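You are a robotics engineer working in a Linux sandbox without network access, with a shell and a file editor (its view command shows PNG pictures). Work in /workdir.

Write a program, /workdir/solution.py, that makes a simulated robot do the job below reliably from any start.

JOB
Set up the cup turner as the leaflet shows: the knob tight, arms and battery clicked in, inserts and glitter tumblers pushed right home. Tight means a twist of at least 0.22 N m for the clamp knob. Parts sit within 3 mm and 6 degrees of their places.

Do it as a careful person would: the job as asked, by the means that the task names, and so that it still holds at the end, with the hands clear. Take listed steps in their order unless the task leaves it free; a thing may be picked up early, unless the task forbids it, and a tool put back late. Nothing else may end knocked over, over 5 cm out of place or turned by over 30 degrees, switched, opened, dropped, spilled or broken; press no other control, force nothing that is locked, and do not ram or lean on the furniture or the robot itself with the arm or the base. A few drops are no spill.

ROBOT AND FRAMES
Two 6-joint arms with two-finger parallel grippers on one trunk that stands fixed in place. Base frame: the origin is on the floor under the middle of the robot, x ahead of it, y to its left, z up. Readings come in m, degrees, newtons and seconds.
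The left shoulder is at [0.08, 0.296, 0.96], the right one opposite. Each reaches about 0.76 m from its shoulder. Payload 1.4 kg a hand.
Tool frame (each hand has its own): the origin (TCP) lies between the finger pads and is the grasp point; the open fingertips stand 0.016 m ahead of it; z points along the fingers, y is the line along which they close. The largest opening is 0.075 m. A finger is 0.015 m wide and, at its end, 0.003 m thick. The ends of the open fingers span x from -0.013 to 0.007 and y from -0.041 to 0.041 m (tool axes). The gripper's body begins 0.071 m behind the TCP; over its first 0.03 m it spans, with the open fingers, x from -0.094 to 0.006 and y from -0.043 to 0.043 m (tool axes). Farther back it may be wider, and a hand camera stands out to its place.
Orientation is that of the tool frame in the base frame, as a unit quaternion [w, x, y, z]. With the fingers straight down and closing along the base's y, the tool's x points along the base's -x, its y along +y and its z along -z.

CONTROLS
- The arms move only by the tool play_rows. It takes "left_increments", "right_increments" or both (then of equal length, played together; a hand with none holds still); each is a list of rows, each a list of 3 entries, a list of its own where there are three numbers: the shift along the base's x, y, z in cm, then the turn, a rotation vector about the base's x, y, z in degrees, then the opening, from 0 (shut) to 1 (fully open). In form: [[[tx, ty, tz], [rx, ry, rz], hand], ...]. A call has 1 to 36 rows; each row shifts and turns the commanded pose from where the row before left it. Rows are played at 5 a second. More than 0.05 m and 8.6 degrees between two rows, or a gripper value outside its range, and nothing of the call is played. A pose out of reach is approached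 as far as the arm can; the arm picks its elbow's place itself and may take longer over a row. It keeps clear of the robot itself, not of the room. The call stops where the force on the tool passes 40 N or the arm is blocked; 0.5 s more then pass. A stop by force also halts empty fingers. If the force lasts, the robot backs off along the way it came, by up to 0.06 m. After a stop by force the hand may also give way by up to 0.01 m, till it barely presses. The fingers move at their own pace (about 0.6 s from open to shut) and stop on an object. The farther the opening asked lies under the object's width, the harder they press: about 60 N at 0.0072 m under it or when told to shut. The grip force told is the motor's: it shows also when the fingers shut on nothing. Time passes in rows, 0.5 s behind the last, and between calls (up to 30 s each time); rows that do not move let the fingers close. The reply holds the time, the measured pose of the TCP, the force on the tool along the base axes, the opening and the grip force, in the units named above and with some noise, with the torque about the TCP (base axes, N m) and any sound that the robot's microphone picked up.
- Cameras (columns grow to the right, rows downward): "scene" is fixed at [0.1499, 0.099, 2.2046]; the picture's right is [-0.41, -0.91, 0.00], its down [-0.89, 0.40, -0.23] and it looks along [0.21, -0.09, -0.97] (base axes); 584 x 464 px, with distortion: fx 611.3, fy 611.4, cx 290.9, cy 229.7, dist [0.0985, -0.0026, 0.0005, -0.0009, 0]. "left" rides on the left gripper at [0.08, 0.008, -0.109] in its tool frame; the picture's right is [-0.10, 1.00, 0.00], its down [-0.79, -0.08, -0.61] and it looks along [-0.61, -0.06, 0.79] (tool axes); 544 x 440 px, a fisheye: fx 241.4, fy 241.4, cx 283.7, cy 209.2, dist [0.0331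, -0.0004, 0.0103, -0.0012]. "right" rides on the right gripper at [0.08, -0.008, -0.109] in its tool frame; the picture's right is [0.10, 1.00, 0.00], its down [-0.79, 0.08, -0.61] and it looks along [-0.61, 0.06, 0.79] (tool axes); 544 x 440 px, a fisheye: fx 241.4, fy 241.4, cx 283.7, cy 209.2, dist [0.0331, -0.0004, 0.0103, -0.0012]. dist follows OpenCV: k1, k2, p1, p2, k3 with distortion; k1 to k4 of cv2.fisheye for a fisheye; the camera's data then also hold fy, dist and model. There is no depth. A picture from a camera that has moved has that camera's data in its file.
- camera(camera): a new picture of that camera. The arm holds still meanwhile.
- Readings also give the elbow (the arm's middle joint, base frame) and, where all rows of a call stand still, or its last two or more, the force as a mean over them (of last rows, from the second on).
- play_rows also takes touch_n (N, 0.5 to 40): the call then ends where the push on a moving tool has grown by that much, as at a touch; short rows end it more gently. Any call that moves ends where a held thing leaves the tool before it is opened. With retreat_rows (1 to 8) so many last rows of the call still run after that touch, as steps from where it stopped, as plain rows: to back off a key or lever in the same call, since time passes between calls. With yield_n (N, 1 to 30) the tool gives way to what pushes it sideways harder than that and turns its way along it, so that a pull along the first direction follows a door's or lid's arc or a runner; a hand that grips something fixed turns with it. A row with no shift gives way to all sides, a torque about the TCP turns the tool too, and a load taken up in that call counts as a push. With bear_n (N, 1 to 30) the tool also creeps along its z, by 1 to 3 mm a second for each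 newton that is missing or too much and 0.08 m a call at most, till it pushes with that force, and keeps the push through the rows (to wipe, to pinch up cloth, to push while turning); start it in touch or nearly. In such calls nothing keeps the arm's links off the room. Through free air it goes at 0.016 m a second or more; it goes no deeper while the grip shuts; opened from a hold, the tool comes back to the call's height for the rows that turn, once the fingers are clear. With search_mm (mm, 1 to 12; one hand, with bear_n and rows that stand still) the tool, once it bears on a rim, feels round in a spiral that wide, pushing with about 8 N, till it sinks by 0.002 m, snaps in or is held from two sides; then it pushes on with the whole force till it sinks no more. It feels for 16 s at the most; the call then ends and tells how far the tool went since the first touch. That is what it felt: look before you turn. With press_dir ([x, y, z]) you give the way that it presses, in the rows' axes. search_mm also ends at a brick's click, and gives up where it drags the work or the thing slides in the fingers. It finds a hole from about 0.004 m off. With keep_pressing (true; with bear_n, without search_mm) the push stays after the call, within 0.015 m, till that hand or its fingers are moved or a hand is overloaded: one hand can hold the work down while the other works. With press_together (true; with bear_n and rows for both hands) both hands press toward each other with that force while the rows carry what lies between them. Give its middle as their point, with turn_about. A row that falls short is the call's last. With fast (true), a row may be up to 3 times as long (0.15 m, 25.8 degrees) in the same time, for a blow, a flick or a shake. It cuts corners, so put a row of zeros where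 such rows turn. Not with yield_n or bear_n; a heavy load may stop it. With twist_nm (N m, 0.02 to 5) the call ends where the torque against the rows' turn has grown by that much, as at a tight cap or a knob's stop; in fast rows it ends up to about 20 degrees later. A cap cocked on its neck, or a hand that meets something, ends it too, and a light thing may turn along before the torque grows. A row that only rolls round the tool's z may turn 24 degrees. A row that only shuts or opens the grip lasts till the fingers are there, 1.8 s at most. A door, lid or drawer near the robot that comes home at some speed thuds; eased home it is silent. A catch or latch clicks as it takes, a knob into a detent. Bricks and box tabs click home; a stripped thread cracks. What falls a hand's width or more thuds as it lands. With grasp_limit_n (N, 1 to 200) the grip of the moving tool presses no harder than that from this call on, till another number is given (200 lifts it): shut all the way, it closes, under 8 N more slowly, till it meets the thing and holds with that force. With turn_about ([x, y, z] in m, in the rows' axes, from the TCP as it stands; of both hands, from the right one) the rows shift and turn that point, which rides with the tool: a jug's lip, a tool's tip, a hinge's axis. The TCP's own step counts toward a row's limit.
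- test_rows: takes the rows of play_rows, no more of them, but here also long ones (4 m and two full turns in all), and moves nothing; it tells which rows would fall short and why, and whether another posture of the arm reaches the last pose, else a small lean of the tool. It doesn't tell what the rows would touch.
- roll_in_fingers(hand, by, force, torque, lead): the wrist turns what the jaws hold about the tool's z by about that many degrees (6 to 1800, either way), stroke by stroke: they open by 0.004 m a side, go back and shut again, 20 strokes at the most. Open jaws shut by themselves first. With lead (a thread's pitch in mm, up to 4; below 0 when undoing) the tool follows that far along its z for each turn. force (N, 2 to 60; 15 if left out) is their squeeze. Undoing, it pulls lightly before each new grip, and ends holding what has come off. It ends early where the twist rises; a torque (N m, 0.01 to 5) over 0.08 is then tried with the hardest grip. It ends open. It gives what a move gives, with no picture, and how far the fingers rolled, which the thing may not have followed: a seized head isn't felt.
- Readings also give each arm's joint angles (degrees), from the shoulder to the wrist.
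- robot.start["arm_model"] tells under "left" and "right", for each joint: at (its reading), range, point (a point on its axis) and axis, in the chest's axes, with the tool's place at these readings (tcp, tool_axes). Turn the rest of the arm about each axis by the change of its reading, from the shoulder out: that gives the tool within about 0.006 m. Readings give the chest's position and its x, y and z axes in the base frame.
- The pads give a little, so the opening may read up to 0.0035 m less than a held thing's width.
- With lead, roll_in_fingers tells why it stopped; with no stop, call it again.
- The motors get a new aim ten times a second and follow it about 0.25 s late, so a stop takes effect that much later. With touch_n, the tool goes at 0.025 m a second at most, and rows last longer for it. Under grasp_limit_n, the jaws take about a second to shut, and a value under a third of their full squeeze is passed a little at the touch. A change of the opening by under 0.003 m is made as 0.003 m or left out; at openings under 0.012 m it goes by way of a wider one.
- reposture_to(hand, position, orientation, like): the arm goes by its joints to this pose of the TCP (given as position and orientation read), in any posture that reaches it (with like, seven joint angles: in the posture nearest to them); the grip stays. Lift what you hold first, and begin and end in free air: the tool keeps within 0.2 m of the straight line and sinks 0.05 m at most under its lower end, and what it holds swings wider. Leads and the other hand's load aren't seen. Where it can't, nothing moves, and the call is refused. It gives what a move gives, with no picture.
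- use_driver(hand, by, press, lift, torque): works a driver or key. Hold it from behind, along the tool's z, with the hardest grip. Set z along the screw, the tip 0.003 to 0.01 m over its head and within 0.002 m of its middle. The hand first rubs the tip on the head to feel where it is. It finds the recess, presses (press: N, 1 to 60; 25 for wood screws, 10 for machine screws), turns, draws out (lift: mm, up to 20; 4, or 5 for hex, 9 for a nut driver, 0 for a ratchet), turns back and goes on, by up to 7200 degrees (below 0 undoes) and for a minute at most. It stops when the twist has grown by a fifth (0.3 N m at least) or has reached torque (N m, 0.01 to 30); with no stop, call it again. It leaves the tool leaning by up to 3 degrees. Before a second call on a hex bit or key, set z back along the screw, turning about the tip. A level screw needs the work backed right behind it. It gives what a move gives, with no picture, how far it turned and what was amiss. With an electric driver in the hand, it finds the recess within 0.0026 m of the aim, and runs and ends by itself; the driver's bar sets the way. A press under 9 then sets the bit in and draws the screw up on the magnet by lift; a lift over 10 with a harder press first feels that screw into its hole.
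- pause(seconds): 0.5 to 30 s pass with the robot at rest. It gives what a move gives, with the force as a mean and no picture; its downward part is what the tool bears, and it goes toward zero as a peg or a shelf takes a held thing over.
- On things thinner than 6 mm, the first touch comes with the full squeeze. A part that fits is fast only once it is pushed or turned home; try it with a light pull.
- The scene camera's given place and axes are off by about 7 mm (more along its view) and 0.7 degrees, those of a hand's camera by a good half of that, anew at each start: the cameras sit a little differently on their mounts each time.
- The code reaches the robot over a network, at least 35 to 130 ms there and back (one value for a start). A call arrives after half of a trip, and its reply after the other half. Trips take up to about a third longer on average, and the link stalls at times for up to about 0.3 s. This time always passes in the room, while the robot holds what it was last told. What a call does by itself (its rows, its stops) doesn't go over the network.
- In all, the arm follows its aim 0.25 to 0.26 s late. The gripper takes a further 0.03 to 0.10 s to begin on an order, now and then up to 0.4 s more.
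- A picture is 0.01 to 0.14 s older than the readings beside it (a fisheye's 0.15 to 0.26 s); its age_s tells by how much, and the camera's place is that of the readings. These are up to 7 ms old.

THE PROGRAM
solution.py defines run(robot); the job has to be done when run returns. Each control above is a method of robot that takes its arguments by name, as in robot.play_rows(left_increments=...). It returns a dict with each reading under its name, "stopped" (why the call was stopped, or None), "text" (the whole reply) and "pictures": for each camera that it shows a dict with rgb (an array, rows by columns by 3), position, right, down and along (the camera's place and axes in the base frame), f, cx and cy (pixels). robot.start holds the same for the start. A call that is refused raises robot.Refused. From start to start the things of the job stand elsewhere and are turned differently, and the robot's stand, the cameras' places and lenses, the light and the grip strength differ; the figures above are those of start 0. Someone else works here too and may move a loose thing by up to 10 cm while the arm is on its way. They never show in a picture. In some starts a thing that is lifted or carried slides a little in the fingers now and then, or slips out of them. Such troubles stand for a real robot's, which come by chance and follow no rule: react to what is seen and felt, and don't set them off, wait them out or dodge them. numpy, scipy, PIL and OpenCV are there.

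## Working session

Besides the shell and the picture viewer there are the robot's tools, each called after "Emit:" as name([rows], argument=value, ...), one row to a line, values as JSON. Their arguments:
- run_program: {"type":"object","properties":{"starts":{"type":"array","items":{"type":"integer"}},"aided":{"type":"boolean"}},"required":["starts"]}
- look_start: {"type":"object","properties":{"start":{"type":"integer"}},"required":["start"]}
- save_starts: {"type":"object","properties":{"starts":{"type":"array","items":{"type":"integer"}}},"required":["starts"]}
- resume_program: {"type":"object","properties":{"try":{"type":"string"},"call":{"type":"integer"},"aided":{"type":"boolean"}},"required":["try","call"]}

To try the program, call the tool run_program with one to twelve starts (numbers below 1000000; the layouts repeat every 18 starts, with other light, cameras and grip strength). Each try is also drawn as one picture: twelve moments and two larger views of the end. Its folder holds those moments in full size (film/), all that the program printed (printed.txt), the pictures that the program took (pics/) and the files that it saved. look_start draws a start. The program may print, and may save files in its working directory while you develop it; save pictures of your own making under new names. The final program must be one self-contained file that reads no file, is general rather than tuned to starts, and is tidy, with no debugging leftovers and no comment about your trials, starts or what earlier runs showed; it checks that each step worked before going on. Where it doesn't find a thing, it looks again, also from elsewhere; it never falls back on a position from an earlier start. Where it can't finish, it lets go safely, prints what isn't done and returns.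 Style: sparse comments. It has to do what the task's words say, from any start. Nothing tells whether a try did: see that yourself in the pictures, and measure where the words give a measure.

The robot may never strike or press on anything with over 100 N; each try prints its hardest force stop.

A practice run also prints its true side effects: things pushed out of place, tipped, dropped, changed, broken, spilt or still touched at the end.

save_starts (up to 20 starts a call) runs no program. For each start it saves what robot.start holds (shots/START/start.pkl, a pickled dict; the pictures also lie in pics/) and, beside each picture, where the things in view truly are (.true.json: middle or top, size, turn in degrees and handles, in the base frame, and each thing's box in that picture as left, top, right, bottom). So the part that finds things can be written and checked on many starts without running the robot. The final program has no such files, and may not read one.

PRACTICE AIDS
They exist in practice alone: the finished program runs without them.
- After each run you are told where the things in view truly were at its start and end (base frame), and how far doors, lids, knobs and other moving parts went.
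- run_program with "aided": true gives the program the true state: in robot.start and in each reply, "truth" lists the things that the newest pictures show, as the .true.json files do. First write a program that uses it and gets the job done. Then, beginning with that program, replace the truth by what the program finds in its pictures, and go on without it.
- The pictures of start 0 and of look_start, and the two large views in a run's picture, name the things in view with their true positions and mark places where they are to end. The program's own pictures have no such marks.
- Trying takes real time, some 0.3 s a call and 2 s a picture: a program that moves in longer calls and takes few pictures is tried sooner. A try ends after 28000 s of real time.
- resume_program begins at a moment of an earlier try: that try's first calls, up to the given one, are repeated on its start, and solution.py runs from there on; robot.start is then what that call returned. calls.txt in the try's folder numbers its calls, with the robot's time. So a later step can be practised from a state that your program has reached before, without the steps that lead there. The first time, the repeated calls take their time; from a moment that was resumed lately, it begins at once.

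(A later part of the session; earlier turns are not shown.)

```bash
cd /workdir; wc -l dev/*.py; cat dev/build.sh; cat dev/p0_geom.py dev/p1_models.py
```

```text
    40 dev/bundle.py
     8 dev/crop.py
    56 dev/dbg.py
    43 dev/dims.py
    36 dev/kin.py
    85 dev/lab.py
     4 dev/load.py
    16 dev/mont.py
   276 dev/p0_geom.py
   138 dev/p1_models.py
   212 dev/p2_view.py
   331 dev/p3_hand.py
   185 dev/p4a_world.py
   246 dev/p4c_find.py
   157 dev/p4d_survey.py
   191 dev/p5_grasp.py
    60 dev/p6a_seats.py
   142 dev/p6b_push.py
    60 dev/p6c_base.py
   433 dev/p7_job.py
    24 dev/show.py
    19 dev/truth.py
    39 dev/xlib.py
  2801 total
#!/bin/bash
# dev build with logging
cd /workdir; cat dev/p[0-7]*.py dev/lab.py "$@" > solution.py; python3 -m pyflakes solution.py 2>/dev/null | grep -v "imported but\|redefinition" ; python3 -m py_compile solution.py
import copy
import itertools
import re

import cv2
import numpy as np
from scipy.linalg import block_diag
from scipy.ndimage import gaussian_filter1d, maximum_filter1d
from scipy.spatial import ConvexHull, cKDTree
from scipy.spatial.transform import Rotation

MM = 1e-3
DEG = np.pi / 180
EX, EY, EZ = np.eye(3)
norm = np.linalg.norm


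# ---------------------------------------------------------------- poses (4 x 4)

def pose(p=(0, 0, 0), R=np.eye(3)):
    T = np.zeros(np.broadcast_shapes(np.shape(p)[:-1], np.shape(R)[:-2]) + (4, 4))
    T[..., :3, :3], T[..., :3, 3], T[..., 3, 3] = R, p, 1
    return T


def shift(x=0.0, y=0.0, z=0.0):
    return pose((x * MM, y * MM, z * MM))


def rot(v):
    return cv2.Rodrigues(np.asarray(v, float).reshape(3, 1))[0]


def turn(axis, degrees):
    return pose(R=rot(np.asarray(axis, float) * degrees * DEG))


def turns(axis, step, span=360):
    return [turn(axis, a) for a in range(0, span, step)]


def rotvec(R):
    return Rotation.from_matrix(R[:3, :3]).as_rotvec()


def inv(T):
    return pose(-T[:3, :3].T @ T[:3, 3], T[:3, :3].T)


def apply(T, P):
    return np.asarray(P) @ T[:3, :3].T + T[:3, 3]


def exp6(d):
    return pose(d[:3], rot(d[3:]))


def log6(T):
    return np.r_[T[:3, 3], rotvec(T)]


def moved(T, d):
    return pose(T[:3, 3] + d, T[:3, :3])


def blend(A, B, s):
    return pose(A[:3, 3] + s * (B[:3, 3] - A[:3, 3]), rot(s * rotvec(B @ inv(A))) @ A[:3, :3])


def gap(A, B):
    """Distance (m) and angle (degrees) between two poses."""
    return norm(A[:3, 3] - B[:3, 3]), norm(rotvec(inv(A) @ B)) / DEG


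def heading(v):
    return np.arctan2(v[1], v[0]) / DEG


def wrap(a, period=360.0):
    return (a + period / 2) % period - period / 2


def unit(v):
    return v / np.maximum(norm(v, axis=-1, keepdims=True), 1e-12)


def adjoint(T):
    R, p = T[:3, :3], T[:3, 3]
    return np.block([[R, np.cross(p, R.T).T], [np.zeros((3, 3)), R]])


def spread(mm, degrees, within=np.eye(4)):
    """How far a pose may be off, as a matrix; the amounts are given along the axes of the frame within."""
    return adjoint(within) * np.r_[np.broadcast_to(mm, 3) * MM, np.broadcast_to(degrees, 3) * DEG]


def level(T):
    """The room's axes, seen from the pose T."""
    return pose(R=T[:3, :3].T)


# ---------------------------------------------------------------- shapes (given in mm)

# Brightness, redness and blueness of a top face (logarithms, against the board's colour), and how much they vary.
MATERIALS = {
    "none": ((0.0, 0.1, -0.1), (9, 9, 9)),
    "wood": ((-0.05, 0.23, -0.28), (0.15, 0.04, 0.05)),
    "plate": ((0.02, 0.22, -0.26), (0.15, 0.035, 0.05)),
    "board": ((0.0, 0.0, 0.0), (0.16, 0.025, 0.03)),
    "rest": ((-0.55, 0.25, -0.3), (0.3, 0.04, 0.06)),
    "black": ((-1.1, 0.14, -0.08), (0.25, 0.04, 0.05)),
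    "grey": ((0.02, 0.11, -0.06), (0.12, 0.025, 0.025)),
    "white": ((0.21, 0.13, -0.1), (0.13, 0.025, 0.025)),
    "metal": ((0.15, 0.18, -0.2), (0.25, 0.07, 0.11)),
    "alu": ((0.2, 0.135, -0.09), (0.17, 0.03, 0.03)),
    "pink": ((0.02, 0.43, 0.01), (0.17, 0.08, 0.035)),
    "green": ((-0.35, -0.54, -0.55), (0.16, 0.06, 0.06)),
    "bore": ((-1.1, -0.25, -0.42), (0.25, 0.25, 0.15)),
    "red": ((-1.2, 1.5, -0.04), (0.3, 0.3, 0.06)),
    "blue": ((-0.68, -0.32, 0.66), (0.25, 0.08, 0.13)),
    "orange": ((-0.35, 0.72, -0.72), (0.2, 0.12, 0.18)),
    "hand": ((-0.9, 0.14, -0.1), (0.4, 0.05, 0.05)),
}
MATERIAL = {name: i for i, name in enumerate(MATERIALS)}
TINT, TINT_SPREAD = np.array(list(MATERIALS.values()), np.float32).transpose(1, 0, 2)
TO_TINT = np.array([(1 / 3, 1, 0), (1 / 3, -1, -1), (1 / 3, 0, 1)], np.float32)
BOARD_COLOUR, FLARE = np.array((0.58, 0.69, 0.79), np.float32), 0.08


def tint_of(material, up):
    """The tint of a face whose normal points that much upwards, and its spread."""
    dim = (1 - np.clip(up, -0.2, 1))[..., None].astype(np.float32)
    return TINT[material] - dim * np.float32((0.9, 0.02, -0.02)), TINT_SPREAD[material] + dim * np.float32((0.17, 0.025, 0.025))


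class Solid:
    """A convex piece: its planes, points along its edges, and its axis if it is round."""

    def __init__(self, corners, material, edges=(), axis=None, step=3.0):
        self.corners = np.asarray(corners, float) * MM
        self.material = MATERIAL[material]
        planes = ConvexHull(self.corners).equations
        self.planes = planes[np.unique(planes.round(6), axis=0, return_index=True)[1]]
        self.axis = axis
        points, tangents = [np.zeros((0, 3))], [np.zeros((0, 3))]
        for a, b in edges:
            n = int(norm(b - a) / step + 0.537)
            if n:
                points.append((a + np.outer((np.arange(n) + 0.5) / n, b - a)) * MM)
                tangents.append(np.tile(unit(b - a), (n, 1)))
        self.points, self.tangents = np.vstack(points), np.vstack(tangents)


def box(x, y, z, material, step=3.0):
    c = np.array(list(itertools.product(x, y, z)), float)
    edges = [(c[i], c[i | k]) for i in range(8) for k in (1, 2, 4) if not i & k]
    return Solid(c, material, edges, step=step)


def cylinder(axis, span, radii, material, centre=(0, 0, 0), rims=(0, 1)):
    radii = np.broadcast_to(radii, 2)
    u = np.roll(axis, 1)
    v = np.cross(axis, u)
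    ends = [np.asarray(centre, float) + axis * s for s in span]

    def circle(n):
        a = (np.arange(n) + 0.5) * 2 * np.pi / n
        return np.outer(np.cos(a), u) + np.outer(np.sin(a), v)

    solid = Solid(np.vstack([e + r * circle(20) for e, r in zip(ends, radii)]), material,
                  axis=(ends[0] * MM, ends[1] * MM, radii * MM))
    for k in rims:
        ring = circle(int(max(14, radii[k] * 2 + 0.37)))
        solid.points = np.vstack([solid.points, (ends[k] + radii[k] * ring) * MM])
        solid.tangents = np.vstack([solid.tangents, np.cross(axis, ring)])
    return solid


def frame(x, y, z, wall, material):
    """Four walls round the opening x by y."""
    wx, wy = np.broadcast_to(wall, 2)
    long = (x[0] - wx, x[1] + wx)
    return [box(long, (y[0] - wy, y[0]), z, material), box(long, (y[1], y[1] + wy), z, material),
            box((x[0] - wx, x[0]), y, z, material), box((x[1], x[1] + wx), y, z, material)]


def about(centre, size):
    return centre - size / 2, centre + size / 2


class Shape:
    def __init__(self, solids):
        self.solids = solids
        self.planes = np.vstack([s.planes for s in solids])
        self.starts = np.cumsum([0] + [len(s.planes) for s in solids[:-1]])
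        self.owner = np.concatenate([[k] * len(s.planes) for k, s in enumerate(solids)])
        self.materials = np.array([s.material for s in solids])
        self.points = np.vstack([s.points for s in solids])
        self.tangents = np.vstack([s.tangents for s in solids])
        self.corners = np.vstack([s.corners for s in solids])
        self.centre = (self.corners.min(0) + self.corners.max(0)) / 2
        self.radius = norm(self.corners - self.centre, axis=1).max()

    def edges(self, eye):
        """Edge points and tangents, with the outlines of round pieces as seen from eye."""
        points, tangents = [self.points], [self.tangents]
        for a, b, radii in (s.axis for s in self.solids if s.axis):
            along = unit(b - a)
            out = eye - a - along * ((eye - a) @ along)
            c = radii.mean() / max(norm(out), 1e-6)
            n = int(norm(b - a) / (3 * MM) + 0.537)
            if c < 0.95 and n:
                s = ((np.arange(n) + 0.5) / n)[:, None]
                for sign in (1, -1):
                    side = c * unit(out) + sign * np.sqrt(1 - c * c) * np.cross(along, unit(out))
                    p, q = a + radii[0] * side, b + radii[1] * side
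                    points.append(p + s * (q - p))
                    tangents.append(np.tile(unit(q - p), (n, 1)))
        return np.vstack(points), np.vstack(tangents)

    def cast(self, eye, rays):
        """Distance, plane index of the first hit of each ray (inf where it misses)."""
        slope = rays @ self.planes[:, :3].T
        slope[np.abs(slope) < 1e-9] = 1e-9
        t = -(self.planes[:, :3] @ eye + self.planes[:, 3]) / slope
        entry = np.where(slope < 0, t, -np.inf)
        near = np.maximum.reduceat(entry, self.starts, axis=1)
        far = np.minimum.reduceat(np.where(slope > 0, t, np.inf), self.starts, axis=1)
        near[(near > far) | (near <= 0)] = np.inf
        first = near.argmin(1)
        plane = np.where(self.owner == first[:, None], entry, -np.inf).argmax(1)
        return near.min(1), plane

    def distance(self, points):
        """A lower bound of the distance of each point from the shape; below 0 inside."""
        d = points @ self.planes[:, :3].T + self.planes[:, 3]
        return np.maximum.reduceat(d, self.starts, axis=1).min(1)


class Part:
    """A shape with a pose, which may ride on a parent: the base, a hand or a camera."""

    def __init__(self, kind, shape, local, parent=None):
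        self.kind, self.shape, self.local, self.parent = kind, shape, local, parent
        self.slack, self.lost = spread(0.01, 0.01), False

    @property
    def T(self):
        return self.local if self.parent is None else self.parent.T @ self.local

    @T.setter
    def T(self, T):
        self.local = T if self.parent is None else inv(self.parent.T) @ T

    def attach(self, parent):
        T, self.parent = self.T, parent
        self.T = T


def cast(parts, eye, rays):
    """Distance, part index, material and surface normal that each ray meets first."""
    n = len(rays)
    depth, who, material, normal = np.full(n, np.inf), np.full(n, -1), np.zeros(n, int), np.zeros((n, 3))
    for k, part in enumerate(parts):
        shape, T = part.shape, part.T
        R, to = T[:3, :3], apply(T, shape.centre) - eye
        along = rays @ to
        close = np.nonzero((to @ to - along ** 2 < shape.radius ** 2) & (along > -shape.radius))[0]
        for near in (close[i:i + 4000] for i in range(0, len(close), 4000)):
            t, plane = shape.cast(apply(inv(T), eye), rays[near] @ R)
            hit = t < depth[near]
            i, plane = near[hit], plane[hit]
            depth[i], who[i] = t[hit], k
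            material[i], normal[i] = shape.materials[shape.owner[plane]], shape.planes[plane, :3] @ R.T
    return depth, who, material, normal


# ---------------------------------------------------------------- the kit
# Each part's frame is that of its place on the base: x towards the motors, y left, z up.

BLOCK_X, POST_Y, STATIONS = 62.4, 20.0, (68.0, -28.0)
PLATE_TOP, POCKET_FLOOR, POST_TOP, STUD_TOP = 17.4, 32.0, 102.0, 118.0
PAN_X, DOCK = -31.5, (62.2, -92.5)
BOARD_SIZE, BOARD_THICKNESS, TABLE_LEVEL = (340.0, 820.0), 8.0, 0.74


def block(x, y, z, material="none"):
    return Solid(list(itertools.product(x, y, z)), material)


def base_solids():
    solids = [box(about(0, 190), about(0, 236), (2, PLATE_TOP), "plate")]
    outer, inner, z = about(BLOCK_X, 63.4), about(BLOCK_X, 52), (PLATE_TOP, 46)
    left, right = (about(y, 48) for y in STATIONS)
    for y in ((POST_Y - 80, right[0]), (right[1], left[0]), (left[1], POST_Y + 80)):
        solids.append(box(outer, y, z, "black"))
    for y in (left, right):
        solids += [box((outer[0], inner[0]), y, z, "black"), box((inner[1], outer[1]), y, z, "black"),
                   box(inner, y, (PLATE_TOP, POCKET_FLOOR), "black")]
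    solids += [box(about(BLOCK_X, 14), about(POST_Y, 14), (46, POST_TOP), "metal"),
               cylinder(EZ, (POST_TOP, STUD_TOP), 2.6, "metal", (BLOCK_X, POST_Y, 0))]
    for y in STATIONS:
        solids += frame(about(PAN_X, 105.1), about(y, 59), (PLATE_TOP, 18.7), 4.9, "black")
    return solids + frame(about(DOCK[0], 46), about(DOCK[1], 31.6), (PLATE_TOP, 29.6), 2.4, "black")


def knob_solids():
    lobe = np.array([(0, 0), (12.3, -7.1), (16.6, -2.4), (16.6, 2.4), (12.3, 7.1)])
    solids = [cylinder(EZ, (-10.5, -0.5), 9.2, "black")]
    for k in range(6):
        outline = lobe @ turn(EZ, 60 * k)[:2, :2]
        low, high = (np.c_[outline, np.full(5, z)] for z in (-0.5, 10.2))
        edges = [(ring[i], ring[i + 1]) for ring in (low, high) for i in (1, 2, 3)]
        solids.append(Solid(np.vstack([low, high]), "black", edges + [(low[i], high[i]) for i in (2, 3)], step=2))
    return solids


def tumbler_solids(colour):
    return [cylinder(EX, (-49.8, 50), (27.9, 28.4), colour), cylinder(EX, (-50, -49.8), 27.9, "metal", rims=())]


def finger_solids(sign, with_edges):
    levels = [(16, 6.3, -5.7, 2.8, 0), (-10.8, 6.4, -28.6, 7.5, 0.7), (-44, 6.6, -52.3, 21.3, 2.4), (-56, 7, -94, 27, 3)]
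    rings = [np.array([(front, sign * pad, z), (front, sign * thick, z), (back, sign * (pad + thick / 2), z),
                       (back, sign * pad, z)]) for z, front, back, thick, pad in levels]
    solids = []
    for k, (a, b) in enumerate(zip(rings, rings[1:])):
        edges = [(a[i], b[i]) for i in (0, 1, 3)] + [(a[0], a[1]), (a[0], a[3])] * (k == 0)
        solids.append(Solid(np.vstack([a, b]), "hand", edges if with_edges and k < 2 else (), step=1.5))
    return solids


SHAPES = {kind: Shape(solids) for kind, solids in {
    "base": base_solids(),
    "motor": [box((-24.8, 24.8), about(0, 46), about(0, 62), "grey"),
              box((-43, -24.8), about(0, 8), about(9, 8), "metal"),
              cylinder(EX, (-25, -24.8), 14.8, "black", (0, 0, 9), rims=(0,))],
    "bar": frame(about(0, 15.2), about(0, 15.2), (-5, 5), (6.1, 67.1), "alu"),
    "knob": knob_solids(),
    "pan": frame(about(0, 100), about(0, 54), about(0, 17), 2, "pink")
    + [box(about(0, 100), about(0, 54), (-8.5, -6.5), "pink")],
    "arm": [box((29.5, 52.5), about(0, 24), about(0, 24), "white"), cylinder(EX, (-52.5, 29.5), 7.9, "white"),
            cylinder(EX, (-2.6, 1.7), 11.9, "white")],
    "insert": [cylinder(EX, (-24.2, 24.2), 25, "green"), cylinder(EX, (-26, -24.2), (22.6, 25), "green", rims=(0,)),
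               cylinder(EX, (24.2, 26), (25, 22.6), "green", rims=(1,)), cylinder(EX, (-26.1, 26.1), 8.6, "bore")],
    "red": tumbler_solids("red"),
    "blue": tumbler_solids("blue"),
    "battery": [box(about(0, 44), about(0, 30), about(0, 42), "orange"),
                box(about(0, 35.5), (-15.1, -14), about(8, 15), "black")],
    "rest": [box(about(0, 200), (-28, -15), (0, 11), "rest"), box(about(0, 200), (15, 28), (0, 11), "rest"),
             block(about(0, 200), (-15, 15), (0, 3), "rest")],
    "board": [box(*(about(0, s) for s in BOARD_SIZE), (-0.5, 0), "board", step=6),
              block(*(about(0, s) for s in BOARD_SIZE), (-BOARD_THICKNESS, -0.5), "rest")],
    "table": [block((-210, 600), (-610, 620), (-40, -BOARD_THICKNESS), "wood")],
    "finger+": finger_solids(1, True),
    "finger-": finger_solids(-1, True),
    "palm": [block((-95, 8), (-66, 66), (-100, -50), "hand")],
    "neck": [cylinder(EZ, (-200, -100), 33, "hand", (-44.5, 0, 0))],
    "wrist": [cylinder(EZ, (-140, -100), 31, "hand", (-44.5, 0, 0)), cylinder(EZ, (-270, -140), 48, "hand", (-44.5, 0, 0)),
              block((66, 110), (-25, 25), (-143, -99), "hand"), block((-15, 70), (-10, 10), (-135, -115), "hand")],
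    "leaflet": [Solid([(x, y, z) for y in (-290, 290) for x, z in ((205, -8), (400, -8), (290, 270), (400, 270))], "none")],
    "wall": [block((-600, 600), (-700, -605), (-50, 800))],
    "backdrop": [block((-2000, 2000), (-2000, 2000), (200, 300), "white"),
                 block((-300, -200), (-2000, 2000), (-2000, 2000), "white")],
}.items()}


def new_part(kind, T, parent=None):
    return Part(kind, SHAPES[kind], T, parent)


def skin(solids, step):
    """Points spread over the surface of some solids."""
    points = []
    for solid in solids:
        for a, b, c in solid.corners[ConvexHull(solid.corners).simplices]:
            n = int(max(norm(b - a), norm(c - a), norm(c - b)) / (step * MM)) + 1
            u, v = (g.ravel()[:, None] / n for g in np.mgrid[:n + 1, :n + 1])
            points.append((a + u * (b - a) + v * (c - a))[(u + v)[:, 0] < 1 + 1e-9])
    points = np.vstack([s.corners for s in solids] + points)
    return points[np.unique(np.floor(points / (0.8 * step * MM)), axis=0, return_index=True)[1]]


FINGER_SKIN = {s: np.vstack([skin(finger_solids(s, False)[:1], 6), skin(finger_solids(s, False)[1:], 11)]) for s in (1, -1)}
BODY_SKIN = np.vstack([skin([block((-95, 8), (-45, 45), (-100, -56))], 13), skin(SHAPES["wrist"].solids, 18)])
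SKINS = {kind: skin(SHAPES[kind].solids, 8) for kind in
         ("base", "motor", "bar", "knob", "pan", "arm", "insert", "red", "blue", "battery", "rest")}


def patches(shape, count):
    """Equal patches of the open surface: their middles, normals (as long as the area) and materials."""
    rng = np.random.default_rng(0)
    hulls = [ConvexHull(solid.corners) for solid in shape.solids]
    triangles = np.vstack([hull.points[hull.simplices] for hull in hulls])
    normals = np.vstack([hull.equations[:, :3] for hull in hulls])
    materials = np.repeat(shape.materials, [len(hull.simplices) for hull in hulls])
    areas = norm(np.cross(triangles[:, 1] - triangles[:, 0], triangles[:, 2] - triangles[:, 0]), axis=1) / 2
    k = np.searchsorted(np.cumsum(areas), (np.arange(8 * count) + 0.5) / (8 * count) * areas.sum())
    points = np.einsum("nc,ncx->nx", rng.dirichlet((1, 1, 1), len(k)), triangles[k])
    bare = np.nonzero(shape.distance(points + 0.05 * MM * normals[k]) > 0)[0]
    pick = bare[np.linspace(0, len(bare) - 1, count).astype(int)]
    return points[pick], normals[k[pick]] * areas.sum() * len(bare) / len(k) / count, materials[k[pick]]


PATCHES = {kind: patches(SHAPES[kind], 900 if kind == "base" else 400) for kind in SKINS}


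def finger_skin(width):
    return np.vstack([FINGER_SKIN[s] + s * width / 2 * EY for s in (1, -1)])


def gripper_parts(T, width, parent=None):
    return [new_part(kind, T @ pose(side * width / 2 * EY), parent)
            for kind, side in (("finger+", 1), ("finger-", -1), ("palm", 0))]
```

```bash
cd /workdir; cat dev/p2_view.py dev/p4a_world.py
```

```text
# ---------------------------------------------------------------- pictures

def camera_pose(picture):
    axes = np.array([picture["right"], picture["down"], picture["along"]], float).T
    return pose(picture["position"], Rotation.from_matrix(axes).as_matrix())


class View(Part):
    """A picture of a hand's fisheye camera; T is the camera's pose in the room."""

    def __init__(self, picture, T):
        super().__init__("view", None, T)
        self.smooth = cv2.GaussianBlur(np.asarray(picture["rgb"], np.float32) / 255, (0, 0), 0.7)
        self.focal = np.array([picture["f"], picture.get("fy", picture["f"])], float)
        self.middle = np.array([picture["cx"], picture["cy"]], float)
        self.dist = np.asarray(picture["dist"], float)[:4]
        self.own = []

    def bend(self, angle):
        return angle * (1 + angle ** 2 * np.polyval(self.dist[::-1], angle ** 2))

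    def pixels(self, local):
        r = np.maximum(np.hypot(local[..., 0], local[..., 1]), 1e-9)
        return local[..., :2] * (self.bend(np.arctan2(r, local[..., 2])) / r)[..., None] * self.focal + self.middle

    def project(self, points):
        return self.pixels(apply(inv(self.T), points))

    def rays(self, uv):
        xy = (uv - self.middle) / self.focal
        angles = np.linspace(0, 1.6, 400)
        angle = np.interp(norm(xy, axis=-1), self.bend(angles), angles)[..., None]
        return np.concatenate([unit(xy) * np.sin(angle), np.cos(angle)], -1) @ self.T[:3, :3].T

    def inside(self, uv, margin=3):
        h, w = self.smooth.shape[:2]
        return ((uv[..., 0] > margin) & (uv[..., 0] < w - 1 - margin) & (uv[..., 1] > margin)
                & (uv[..., 1] < h - 1 - margin) & (norm((uv - self.middle) / self.focal, axis=-1) < 1.14))

    def sample(self, uv):
        uv = uv.astype(np.float32)
        return cv2.remap(self.smooth, uv[..., 0], uv[..., 1], cv2.INTER_LINEAR, borderMode=cv2.BORDER_REPLICATE)


def shade(material, normal):
    return (BOARD_COLOUR + FLARE) * np.exp(tint_of(material, normal[:, 2])[0] @ np.linalg.inv(TO_TINT))


class Edges:
    """The visible edge points of some parts in a view, with how well the picture fits across each."""

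    def __init__(self, view, parts, scene, reach, spacing=2.5):
        self.view, self.parts, self.reach = view, parts, reach
        eye = view.T[:3, 3]
        found = [part.shape.edges(apply(inv(part.T), eye)) for part in parts]
        who = np.concatenate([np.full(len(p), k) for k, (p, _) in enumerate(found)])
        index = np.concatenate([np.arange(len(p)) for p, _ in found])
        local = np.vstack([p for p, _ in found])
        points = np.vstack([apply(part.T, p) for part, (p, _) in zip(parts, found)])
        tangents = np.vstack([t @ part.T[:3, :3].T for part, (_, t) in zip(parts, found)])
        uv = view.project(points)
        along = view.project(points + tangents * MM) - uv
        distance = norm(points - eye, axis=1)
        keep = np.nonzero(view.inside(uv) & (norm(along, axis=1) * distance > 0.25 * MM * view.focal[0]))[0]
        scene = list(scene) + view.own
        depth = cast(scene, eye, unit(points[keep] - eye))[0]
        keep = keep[depth > distance[keep] - 0.8 * MM]
        cell = np.c_[np.floor(uv[keep] / spacing), np.round(heading(along[keep].T) / 45) % 4]
        keep = keep[np.unique(cell, axis=0, return_index=True)[1]]
        normal = unit(along[keep])[:, ::-1] * (1, -1)
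        sides = [cast(scene, eye, view.rays(uv[keep] + s * 1.3 * normal)) for s in (-1, 1)]
        (d0, w0, m0, n0), (d1, w1, m1, n1) = sides
        with np.errstate(invalid="ignore"):
            jump = np.abs(d0 - d1) > 8 * MM
        crease = (m0 == m1) & (((n0 * n1).sum(1) < 0.7) | jump)
        ours = np.array([any(p is q for q in parts) for p in scene] + [False])
        hidden = ((d0 < distance[keep] - 4 * MM) & ~ours[w0]) | ((d1 < distance[keep] - 4 * MM) & ~ours[w1])
        good = ((m0 != m1) | crease) & ~hidden
        keep = keep[good]
        self.who, self.index, self.local = who[keep], index[keep], local[keep]
        self.uv, self.normal = uv[keep], normal[good]
        self.sides = np.c_[m0, m1][good]
        self.expected = (shade(m1, n1) - shade(m0, n0))[good]
        self.count = len(keep)
        if self.count:
            self.score()

    def score(self):
        steps = np.arange(-self.reach - 1, self.reach + 1.01, 0.5)
        uv = self.uv[:, None] + steps[:, None] * self.normal[:, None]
        along = 1.0 * self.normal[:, None, ::-1] * (1, -1)
        colour = (self.view.sample(uv) + self.view.sample(uv + along) + self.view.sample(uv - along)) / 3
        change = colour[:, 4:] - colour[:, :-4]
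        same = self.sides[:, 0] == self.sides[:, 1]
        vague = same | np.isin(self.sides, [MATERIAL["none"], MATERIAL["metal"]]).any(1)
        size = norm(self.expected, axis=1)
        matched = (change * unit(self.expected)[:, None]).sum(2)
        strength = norm(change, axis=2)
        signed = np.maximum(matched, 0) ** 2 / (strength + 1e-6)
        self.response = np.where((vague | (size < 0.12))[:, None], strength, signed)
        self.response *= self.view.inside(uv[:, 2:-2], 1)
        needed = np.clip(0.22 * size, 0.04, 0.2)[:, None]
        self.weight = np.where(same, 0.35, np.where(vague, 0.5, 1.0))
        self.fit = self.response ** 2 / (self.response ** 2 + needed ** 2)
        self.steps = steps[2:-2]
        r = self.response
        self.peak = np.zeros_like(r, bool)
        self.peak[:, 1:-1] = (r[:, 1:-1] >= r[:, :-2]) & (r[:, 1:-1] > r[:, 2:]) & (self.fit[:, 1:-1] > 0.12)
        self.peak &= r > 0.5 * maximum_filter1d(r, 9, axis=1)
        self.place = np.tile(self.steps, (self.count, 1))
        bend = np.minimum(r[:, :-2] - 2 * r[:, 1:-1] + r[:, 2:], -1e-9)
        self.place[:, 1:-1] += np.clip(0.25 * (r[:, :-2] - r[:, 2:]) / bend, -0.25, 0.25)

    def slopes(self, things=()):
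        """Where the points now lie across their edges, and how that changes with the poses of these things."""
        back = inv(self.view.T)
        T = np.array([back @ part.T for part in self.parts])[self.who]
        local = np.einsum("nij,nj->ni", T[:, :3, :3], self.local) + T[:, :3, 3]
        uv = self.view.pixels(local)
        slope = np.stack([((self.view.pixels(local + 1e-5 * e) - uv) * self.normal).sum(1) for e in np.eye(3)], 1) / 1e-5
        in_part = np.einsum("nji,nj->ni", T[:, :3, :3], slope)
        by_part = np.c_[in_part, np.cross(self.local, in_part)]
        J = np.zeros((self.count, len(things), 6))
        for column, thing in enumerate(things):
            if thing is self.view:
                J[:, column] = -np.c_[slope, np.cross(local, slope)]
            for k, part in enumerate(self.parts):
                if thing is part or thing is part.parent:
                    carry = np.eye(6) if thing is part else adjoint(inv(part.local))
                    J[self.who == k, column] += by_part[self.who == k] @ carry
        return ((uv - self.uv) * self.normal).sum(1), J.reshape(self.count, 6 * len(things))

    def match(self, at, width):
        """Offset to the likeliest picture edge, and its weight."""
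        off = self.place - at[:, None]
        likely = np.where(self.peak, self.fit * np.exp(-0.5 * (off / width) ** 2), 0)
        best = likely.argmax(1)[:, None]
        return np.take_along_axis(off, best, 1)[:, 0], np.take_along_axis(likely, best, 1)[:, 0] * self.weight

    def quality(self, which=slice(None)):
        """The share of the edge points that the picture bears out."""
        if not self.count:
            return 0.0
        weight = self.match(self.slopes()[0], 1.0)[1]
        return weight[which].sum() / max(self.weight[which].sum(), 1e-9)

    def search(self, at, slope, sigma, seed=0):
        """The step within about the spread sigma that lays most edge points on picture edges."""
        rng = np.random.default_rng(seed)
        pick = rng.permutation(self.count)[:450]
        slope, at = slope[pick] @ sigma, at[pick]
        ridge = (self.fit * self.peak * self.weight[:, None])[pick]
        rows = np.arange(len(pick))[:, None]
        gain = np.linalg.svd(slope / np.sqrt(len(pick)), full_matrices=False)
        axes, pixels = gain[2], gain[1]
        tries = rng.normal(size=(1500, 6)) * 1.2
        tries[0] = 0
        width = max(0.22 * pixels[0], 1.0)
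        for _ in range(6):
            table = maximum_filter1d(ridge, 2 * int(width) + 1, axis=1)
            table = gaussian_filter1d(table, width, axis=1, mode="constant")
            table[:, [0, -1]] = 0
            cell = np.clip(np.rint((at[:, None] + slope @ tries.T + self.reach) * 2), 0, table.shape[1] - 1)
            value = table[rows, cell.astype(int)].sum(0) / self.weight[pick].sum() - 0.004 * (tries ** 2).sum(1)
            best = tries[np.argsort(-value)[:25]]
            noise = rng.normal(size=(500, 6)) * np.minimum(width / np.maximum(pixels, 1e-6), 0.6) @ axes
            tries = np.vstack([best, best[rng.integers(0, 25, 500) * rng.integers(0, 2, 500)] + noise])
            width = max(width * 0.65, 1.0)
        return sigma @ best[0]


PIXEL_NOISE = 1.2


def adjust(edge_sets, free, widths=(2.5, 1.8, 1.3, 1.0, 1.0)):
    """Fit views and parts to the edges. free: {view or part: (prior local pose, spread in its own axes)}."""
    things = list(free)
    column = {thing: slice(6 * k, 6 * k + 6) for k, thing in enumerate(things)}
    prior = block_diag(*(np.linalg.inv(free[t][1] @ free[t][1].T + 1e-12 * np.eye(6)) for t in things))
    for width in widths:
        H = prior.copy()
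        g = -prior @ np.concatenate([log6(inv(free[t][0]) @ t.local) for t in things])
        for edges in (e for e in edge_sets if e.count):
            at, J = edges.slopes(things)
            off, weight = edges.match(at, width)
            weight = weight / PIXEL_NOISE ** 2
            H += J.T @ (J * weight[:, None])
            g += J.T @ (weight * off)
        step = np.linalg.solve(H, g)
        for thing in things:
            thing.local = thing.local @ exp6(step[column[thing]])
    cover = np.linalg.inv(H)
    return {thing: cover[column[thing], column[thing]] for thing in things}


def locate(view, thing, parts, scene, sigma, tries=2):
    """Search for the pose of the view, or of the thing that these parts make up; gives the quality of the fit."""
    free = {thing: (thing.local, sigma)}
    for k in range(tries):
        edges = Edges(view, parts, scene, 4)
        if edges.count < 8:
            return 0.0
        slope = edges.slopes([thing])[1]
        scale = sigma * (1.0 if k == 0 else 0.3)
        edges.reach = int(np.clip(2.5 * np.percentile(norm(slope @ scale, axis=1), 80), 4, 45))
        edges.score()
        thing.local = thing.local @ exp6(edges.search(np.zeros(edges.count), slope, scale))
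        adjust([edges], free, (2.0, 1.5))
    edges = Edges(view, parts, scene, 4)
    adjust([edges], free, (1.5, 1.2, 1.0))
    return edges.quality()

# ---------------------------------------------------------------- the work place

ASIDES = [np.zeros(3)] + [apply(turn(EZ, a), (far, 0, 0.01)) for far in (0.02, 0.05) for a in (180, 135, 225, 90, 270, 45, 315, 0)]


def clearance(points, parts, most=0.03):
    """The least distance from the parts of each set of points (n, m, 3), up to most."""
    least = np.full(len(points), most)
    flat = points.reshape(-1, 3)
    low, high = flat.min(0) - most, flat.max(0) + most
    for part in parts:
        T = part.T
        corners = apply(T, part.shape.corners)
        a, b = corners.min(0), corners.max(0)
        if (a < high).all() and (b > low).all():
            near = np.nonzero(((flat > a - most) & (flat < b + most)).all(1))[0]
            if len(near):
                np.minimum.at(least, near // points.shape[1], part.shape.distance(apply(inv(T), flat[near])))
    return least


def swept(poses, points):
    poses = np.asarray(poses)
    return points @ np.swapaxes(poses[:, :3, :3], 1, 2) + poses[:, None, :3, 3]


def line(A, B, step=0.015):
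    distance, angle = gap(A, B)
    n = int(max(distance / step, angle / 6)) + 1
    return [blend(A, B, (k + 1) / n) for k in range(n)]


def resting(T, mm, degrees, tilt=0.15):
    """The spread of a thing that lies on something."""
    return spread((mm, mm, 0.15 + 0.6 * tilt), (tilt, tilt, degrees), level(T))


class World:
    """What the program believes about the table, kept up to date by the hands' pictures."""

    def __init__(self, robot):
        self.link = Link(robot)
        self.hands = [Hand(self.link, side) for side in ("left", "right")]
        self.board, self.base = None, None
        self.fixtures, self.parts = [], []

    def set_board(self, T):
        self.board = new_part("board", T)
        self.fixtures = [self.board] + [new_part(kind, np.eye(4), self.board) for kind in ("table", "leaflet", "wall")]

    def other(self, hand):
        return self.hands[1 - self.hands.index(hand)]

    def lying(self, but=()):
        return [part for part in self.parts if not isinstance(part.parent, Hand) and part not in but]

    def known(self, but=()):
        return [part for part in self.lying(but) if not (part.lost or part.parent and part.parent.lost)]

    def obstacles(self, hand, but=()):
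        return self.fixtures + self.lying(but) + self.other(hand).bulk()

    def group(self, part):
        return [part] + [child for child in self.parts if child.parent is part and not child.lost]

    def look(self, hand, *sought):
        return self.register(hand.picture(), *sought)

    def register(self, view, *sought):
        """Fit the hand, the parts and what it holds to a picture; sought parts may be further off."""
        hand = view.hand
        hand.place(view)
        if hand.held:
            view.own.append(new_part(hand.held.kind, inv(hand.mount) @ hand.held.local, view))
        scene = self.scenery(hand)
        doubt = adjoint(inv(hand.mount)) @ hand.calibration.doubt(view.read)
        free = {view: (view.local, doubt), **{part: (part.local, part.slack) for part in self.known()}}
        unsure = [member for part in sought if norm(part.slack[:3]) > 4 * MM for member in self.group(part)]
        for scale in (1, 2.5):
            view.local = free[view][0]
            if locate(view, view, [self.board] + self.known(unsure), scene, doubt * scale) > 0.4:
                free[view] = free[view][0], doubt * scale
                break
        for part in sought:
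            locate(view, part, self.group(part), scene, part.slack)
        edges = Edges(view, [self.board] + self.known(), scene, 4)
        counts = dict(zip(edges.parts, np.bincount(edges.who, minlength=len(edges.parts))))
        free = {thing: prior for thing, prior in free.items()
                if thing is view or thing in sought or sum(counts.get(p, 0) for p in self.group(thing)) >= 10}
        cover = adjust([edges], free, (2.0, 1.4, 1.0, 1.0))
        view.quality = edges.quality()
        view.seen = {part: (counts[part], edges.quality(edges.who == k)) for k, part in enumerate(edges.parts)}
        for thing, (prior, _) in free.items():
            if view.quality < 0.28 or thing is not view and view.seen[thing][1] < 0.25:
                thing.local = prior
            elif thing is view:
                carry = adjoint(hand.mount)
                hand.calibration.learn(view.read, view.T @ inv(hand.mount), carry @ cover[view] @ carry.T)
            else:
                floor = resting(thing.T, 0.4, 0.3, 0.03) if thing.parent is None else spread(0.15, 0.2)
                thing.slack = np.linalg.cholesky(cover[thing] + floor @ floor.T)
        hand.update()
        if hand.held:
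            rider = view.own[-1]
            fits, before = [], rider.local
            for scale in (1, 4):
                rider.local = before
                fits.append((locate(view, rider, [rider], scene, hand.held.slack * scale), rider.local))
                if fits[0][0] > 0.53:
                    break
            view.held_quality, rider.local = fits[-1] if fits[-1][0] > max(fits[0][0] + 0.09, 0.4) else fits[0]
            hand.held.local = hand.mount @ rider.local
        return view

    def scenery(self, hand):
        return self.fixtures[:2] + self.known() + self.other(hand).bulk()

    def raised(self, hand, T, height):
        """T brought up to that height, and drawn towards the shoulder if need be."""
        T = moved(T, max(0, height - T[2, 3]) * EZ)
        inward = unit((hand.linkage.points[0] - T[:3, 3]) * (1, 1, 0))
        options = np.array([moved(T, inward * 0.015 * k) for k in range(12)])
        return options[np.argmax(hand.reaches(options) > 2)]

    def route(self, hand, goal, margin=0.02):
        """A free way to the goal: up, across, down."""
        start, points, obstacles = hand.T, hand.skin(), self.obstacles(hand)
        ends = clearance(swept([start, goal], points), obstacles) - 1.5 * MM
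        least = min(0, *hand.reaches(np.array([start, goal]))) - 3

        def free(path):
            path = np.array(path)
            away = [norm(path[:, :3, 3] - T[:3, 3], axis=1) for T in (start, goal)]
            needed = np.minimum(margin, np.minimum(ends[0] + 0.08 * away[0], ends[1] + 0.08 * away[1]))
            q = hand.linkage.inverse(path)
            if hand.reaches(path).min() < least or np.abs(np.diff(q, axis=0, prepend=q[:1])).max() > 20 * DEG:
                return False
            return (clearance(swept(path, points), obstacles) > needed).all()

        def way_up(T, height):
            if T[2, 3] >= height:
                return [T]
            for aside in ASIDES:
                bend = moved(T, aside)
                path = [T] + line(T, bend)[:len(aside.nonzero()[0]) * 9] + line(bend, self.raised(hand, bend, height))
                if free(path):
                    return path
            return None

        def swing(qa, qb):
            n = int(np.abs(qb - qa).max() / (3 * DEG)) + 2
            return list(hand.linkage.forward(qa + np.outer(np.arange(1, n + 1) / n, qb - qa))[0])

        def candidates():
            pairs, rng = [], np.random.default_rng(0)
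            near = norm((goal - start)[:2, 3]) < 0.06
            for height in np.r_[[0, 0.82] * int(near), np.arange(0.85, 1.07, 0.03)]:
                up = way_up(start, height)
                down = up and way_up(goal, height)
                if down:
                    pairs.append((up, down, hand.linkage.inverse(np.array([up[-1], down[-1]]))))
                    yield up, swing(*pairs[-1][2]), down
                    yield up, line(up[-1], down[-1]), down
            for k in range(60 * bool(pairs)):
                up, down, (qa, qb) = pairs[rng.integers(len(pairs))]
                via = qa + rng.uniform(size=6) * (qb - qa) + rng.normal(size=6) * (5 + k / 3) * DEG
                yield up, swing(qa, via) + swing(via, qb), down

        paths = (up[1:] + across[:-1] + down[::-1] for up, across, down in candidates() if free(across))
        return next(filter(hand.may, itertools.islice(paths, 15)), None) if hand.reaches(goal) > -8 else None

    def travel(self, hand, goal, speed=0.04):
        path = self.route(hand, goal)
        if path is None:
            raise Trouble("no free way for the %s hand" % hand.side)
        hand.go(*path, speed=speed)
        if gap(hand.T, goal)[0] > 0.025:
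            raise Trouble("the %s hand was held up on its way" % hand.side)

    def park(self, hand):
        y = np.clip(self.board.T[1, 3] + hand.sign * 0.46, -0.42, 0.48)
        goal = pose((0.26, y, 1.0)) @ turn(EY, -10) @ DOWN
        if gap(hand.T, goal)[0] > 0.03:
            self.travel(hand, goal)
```

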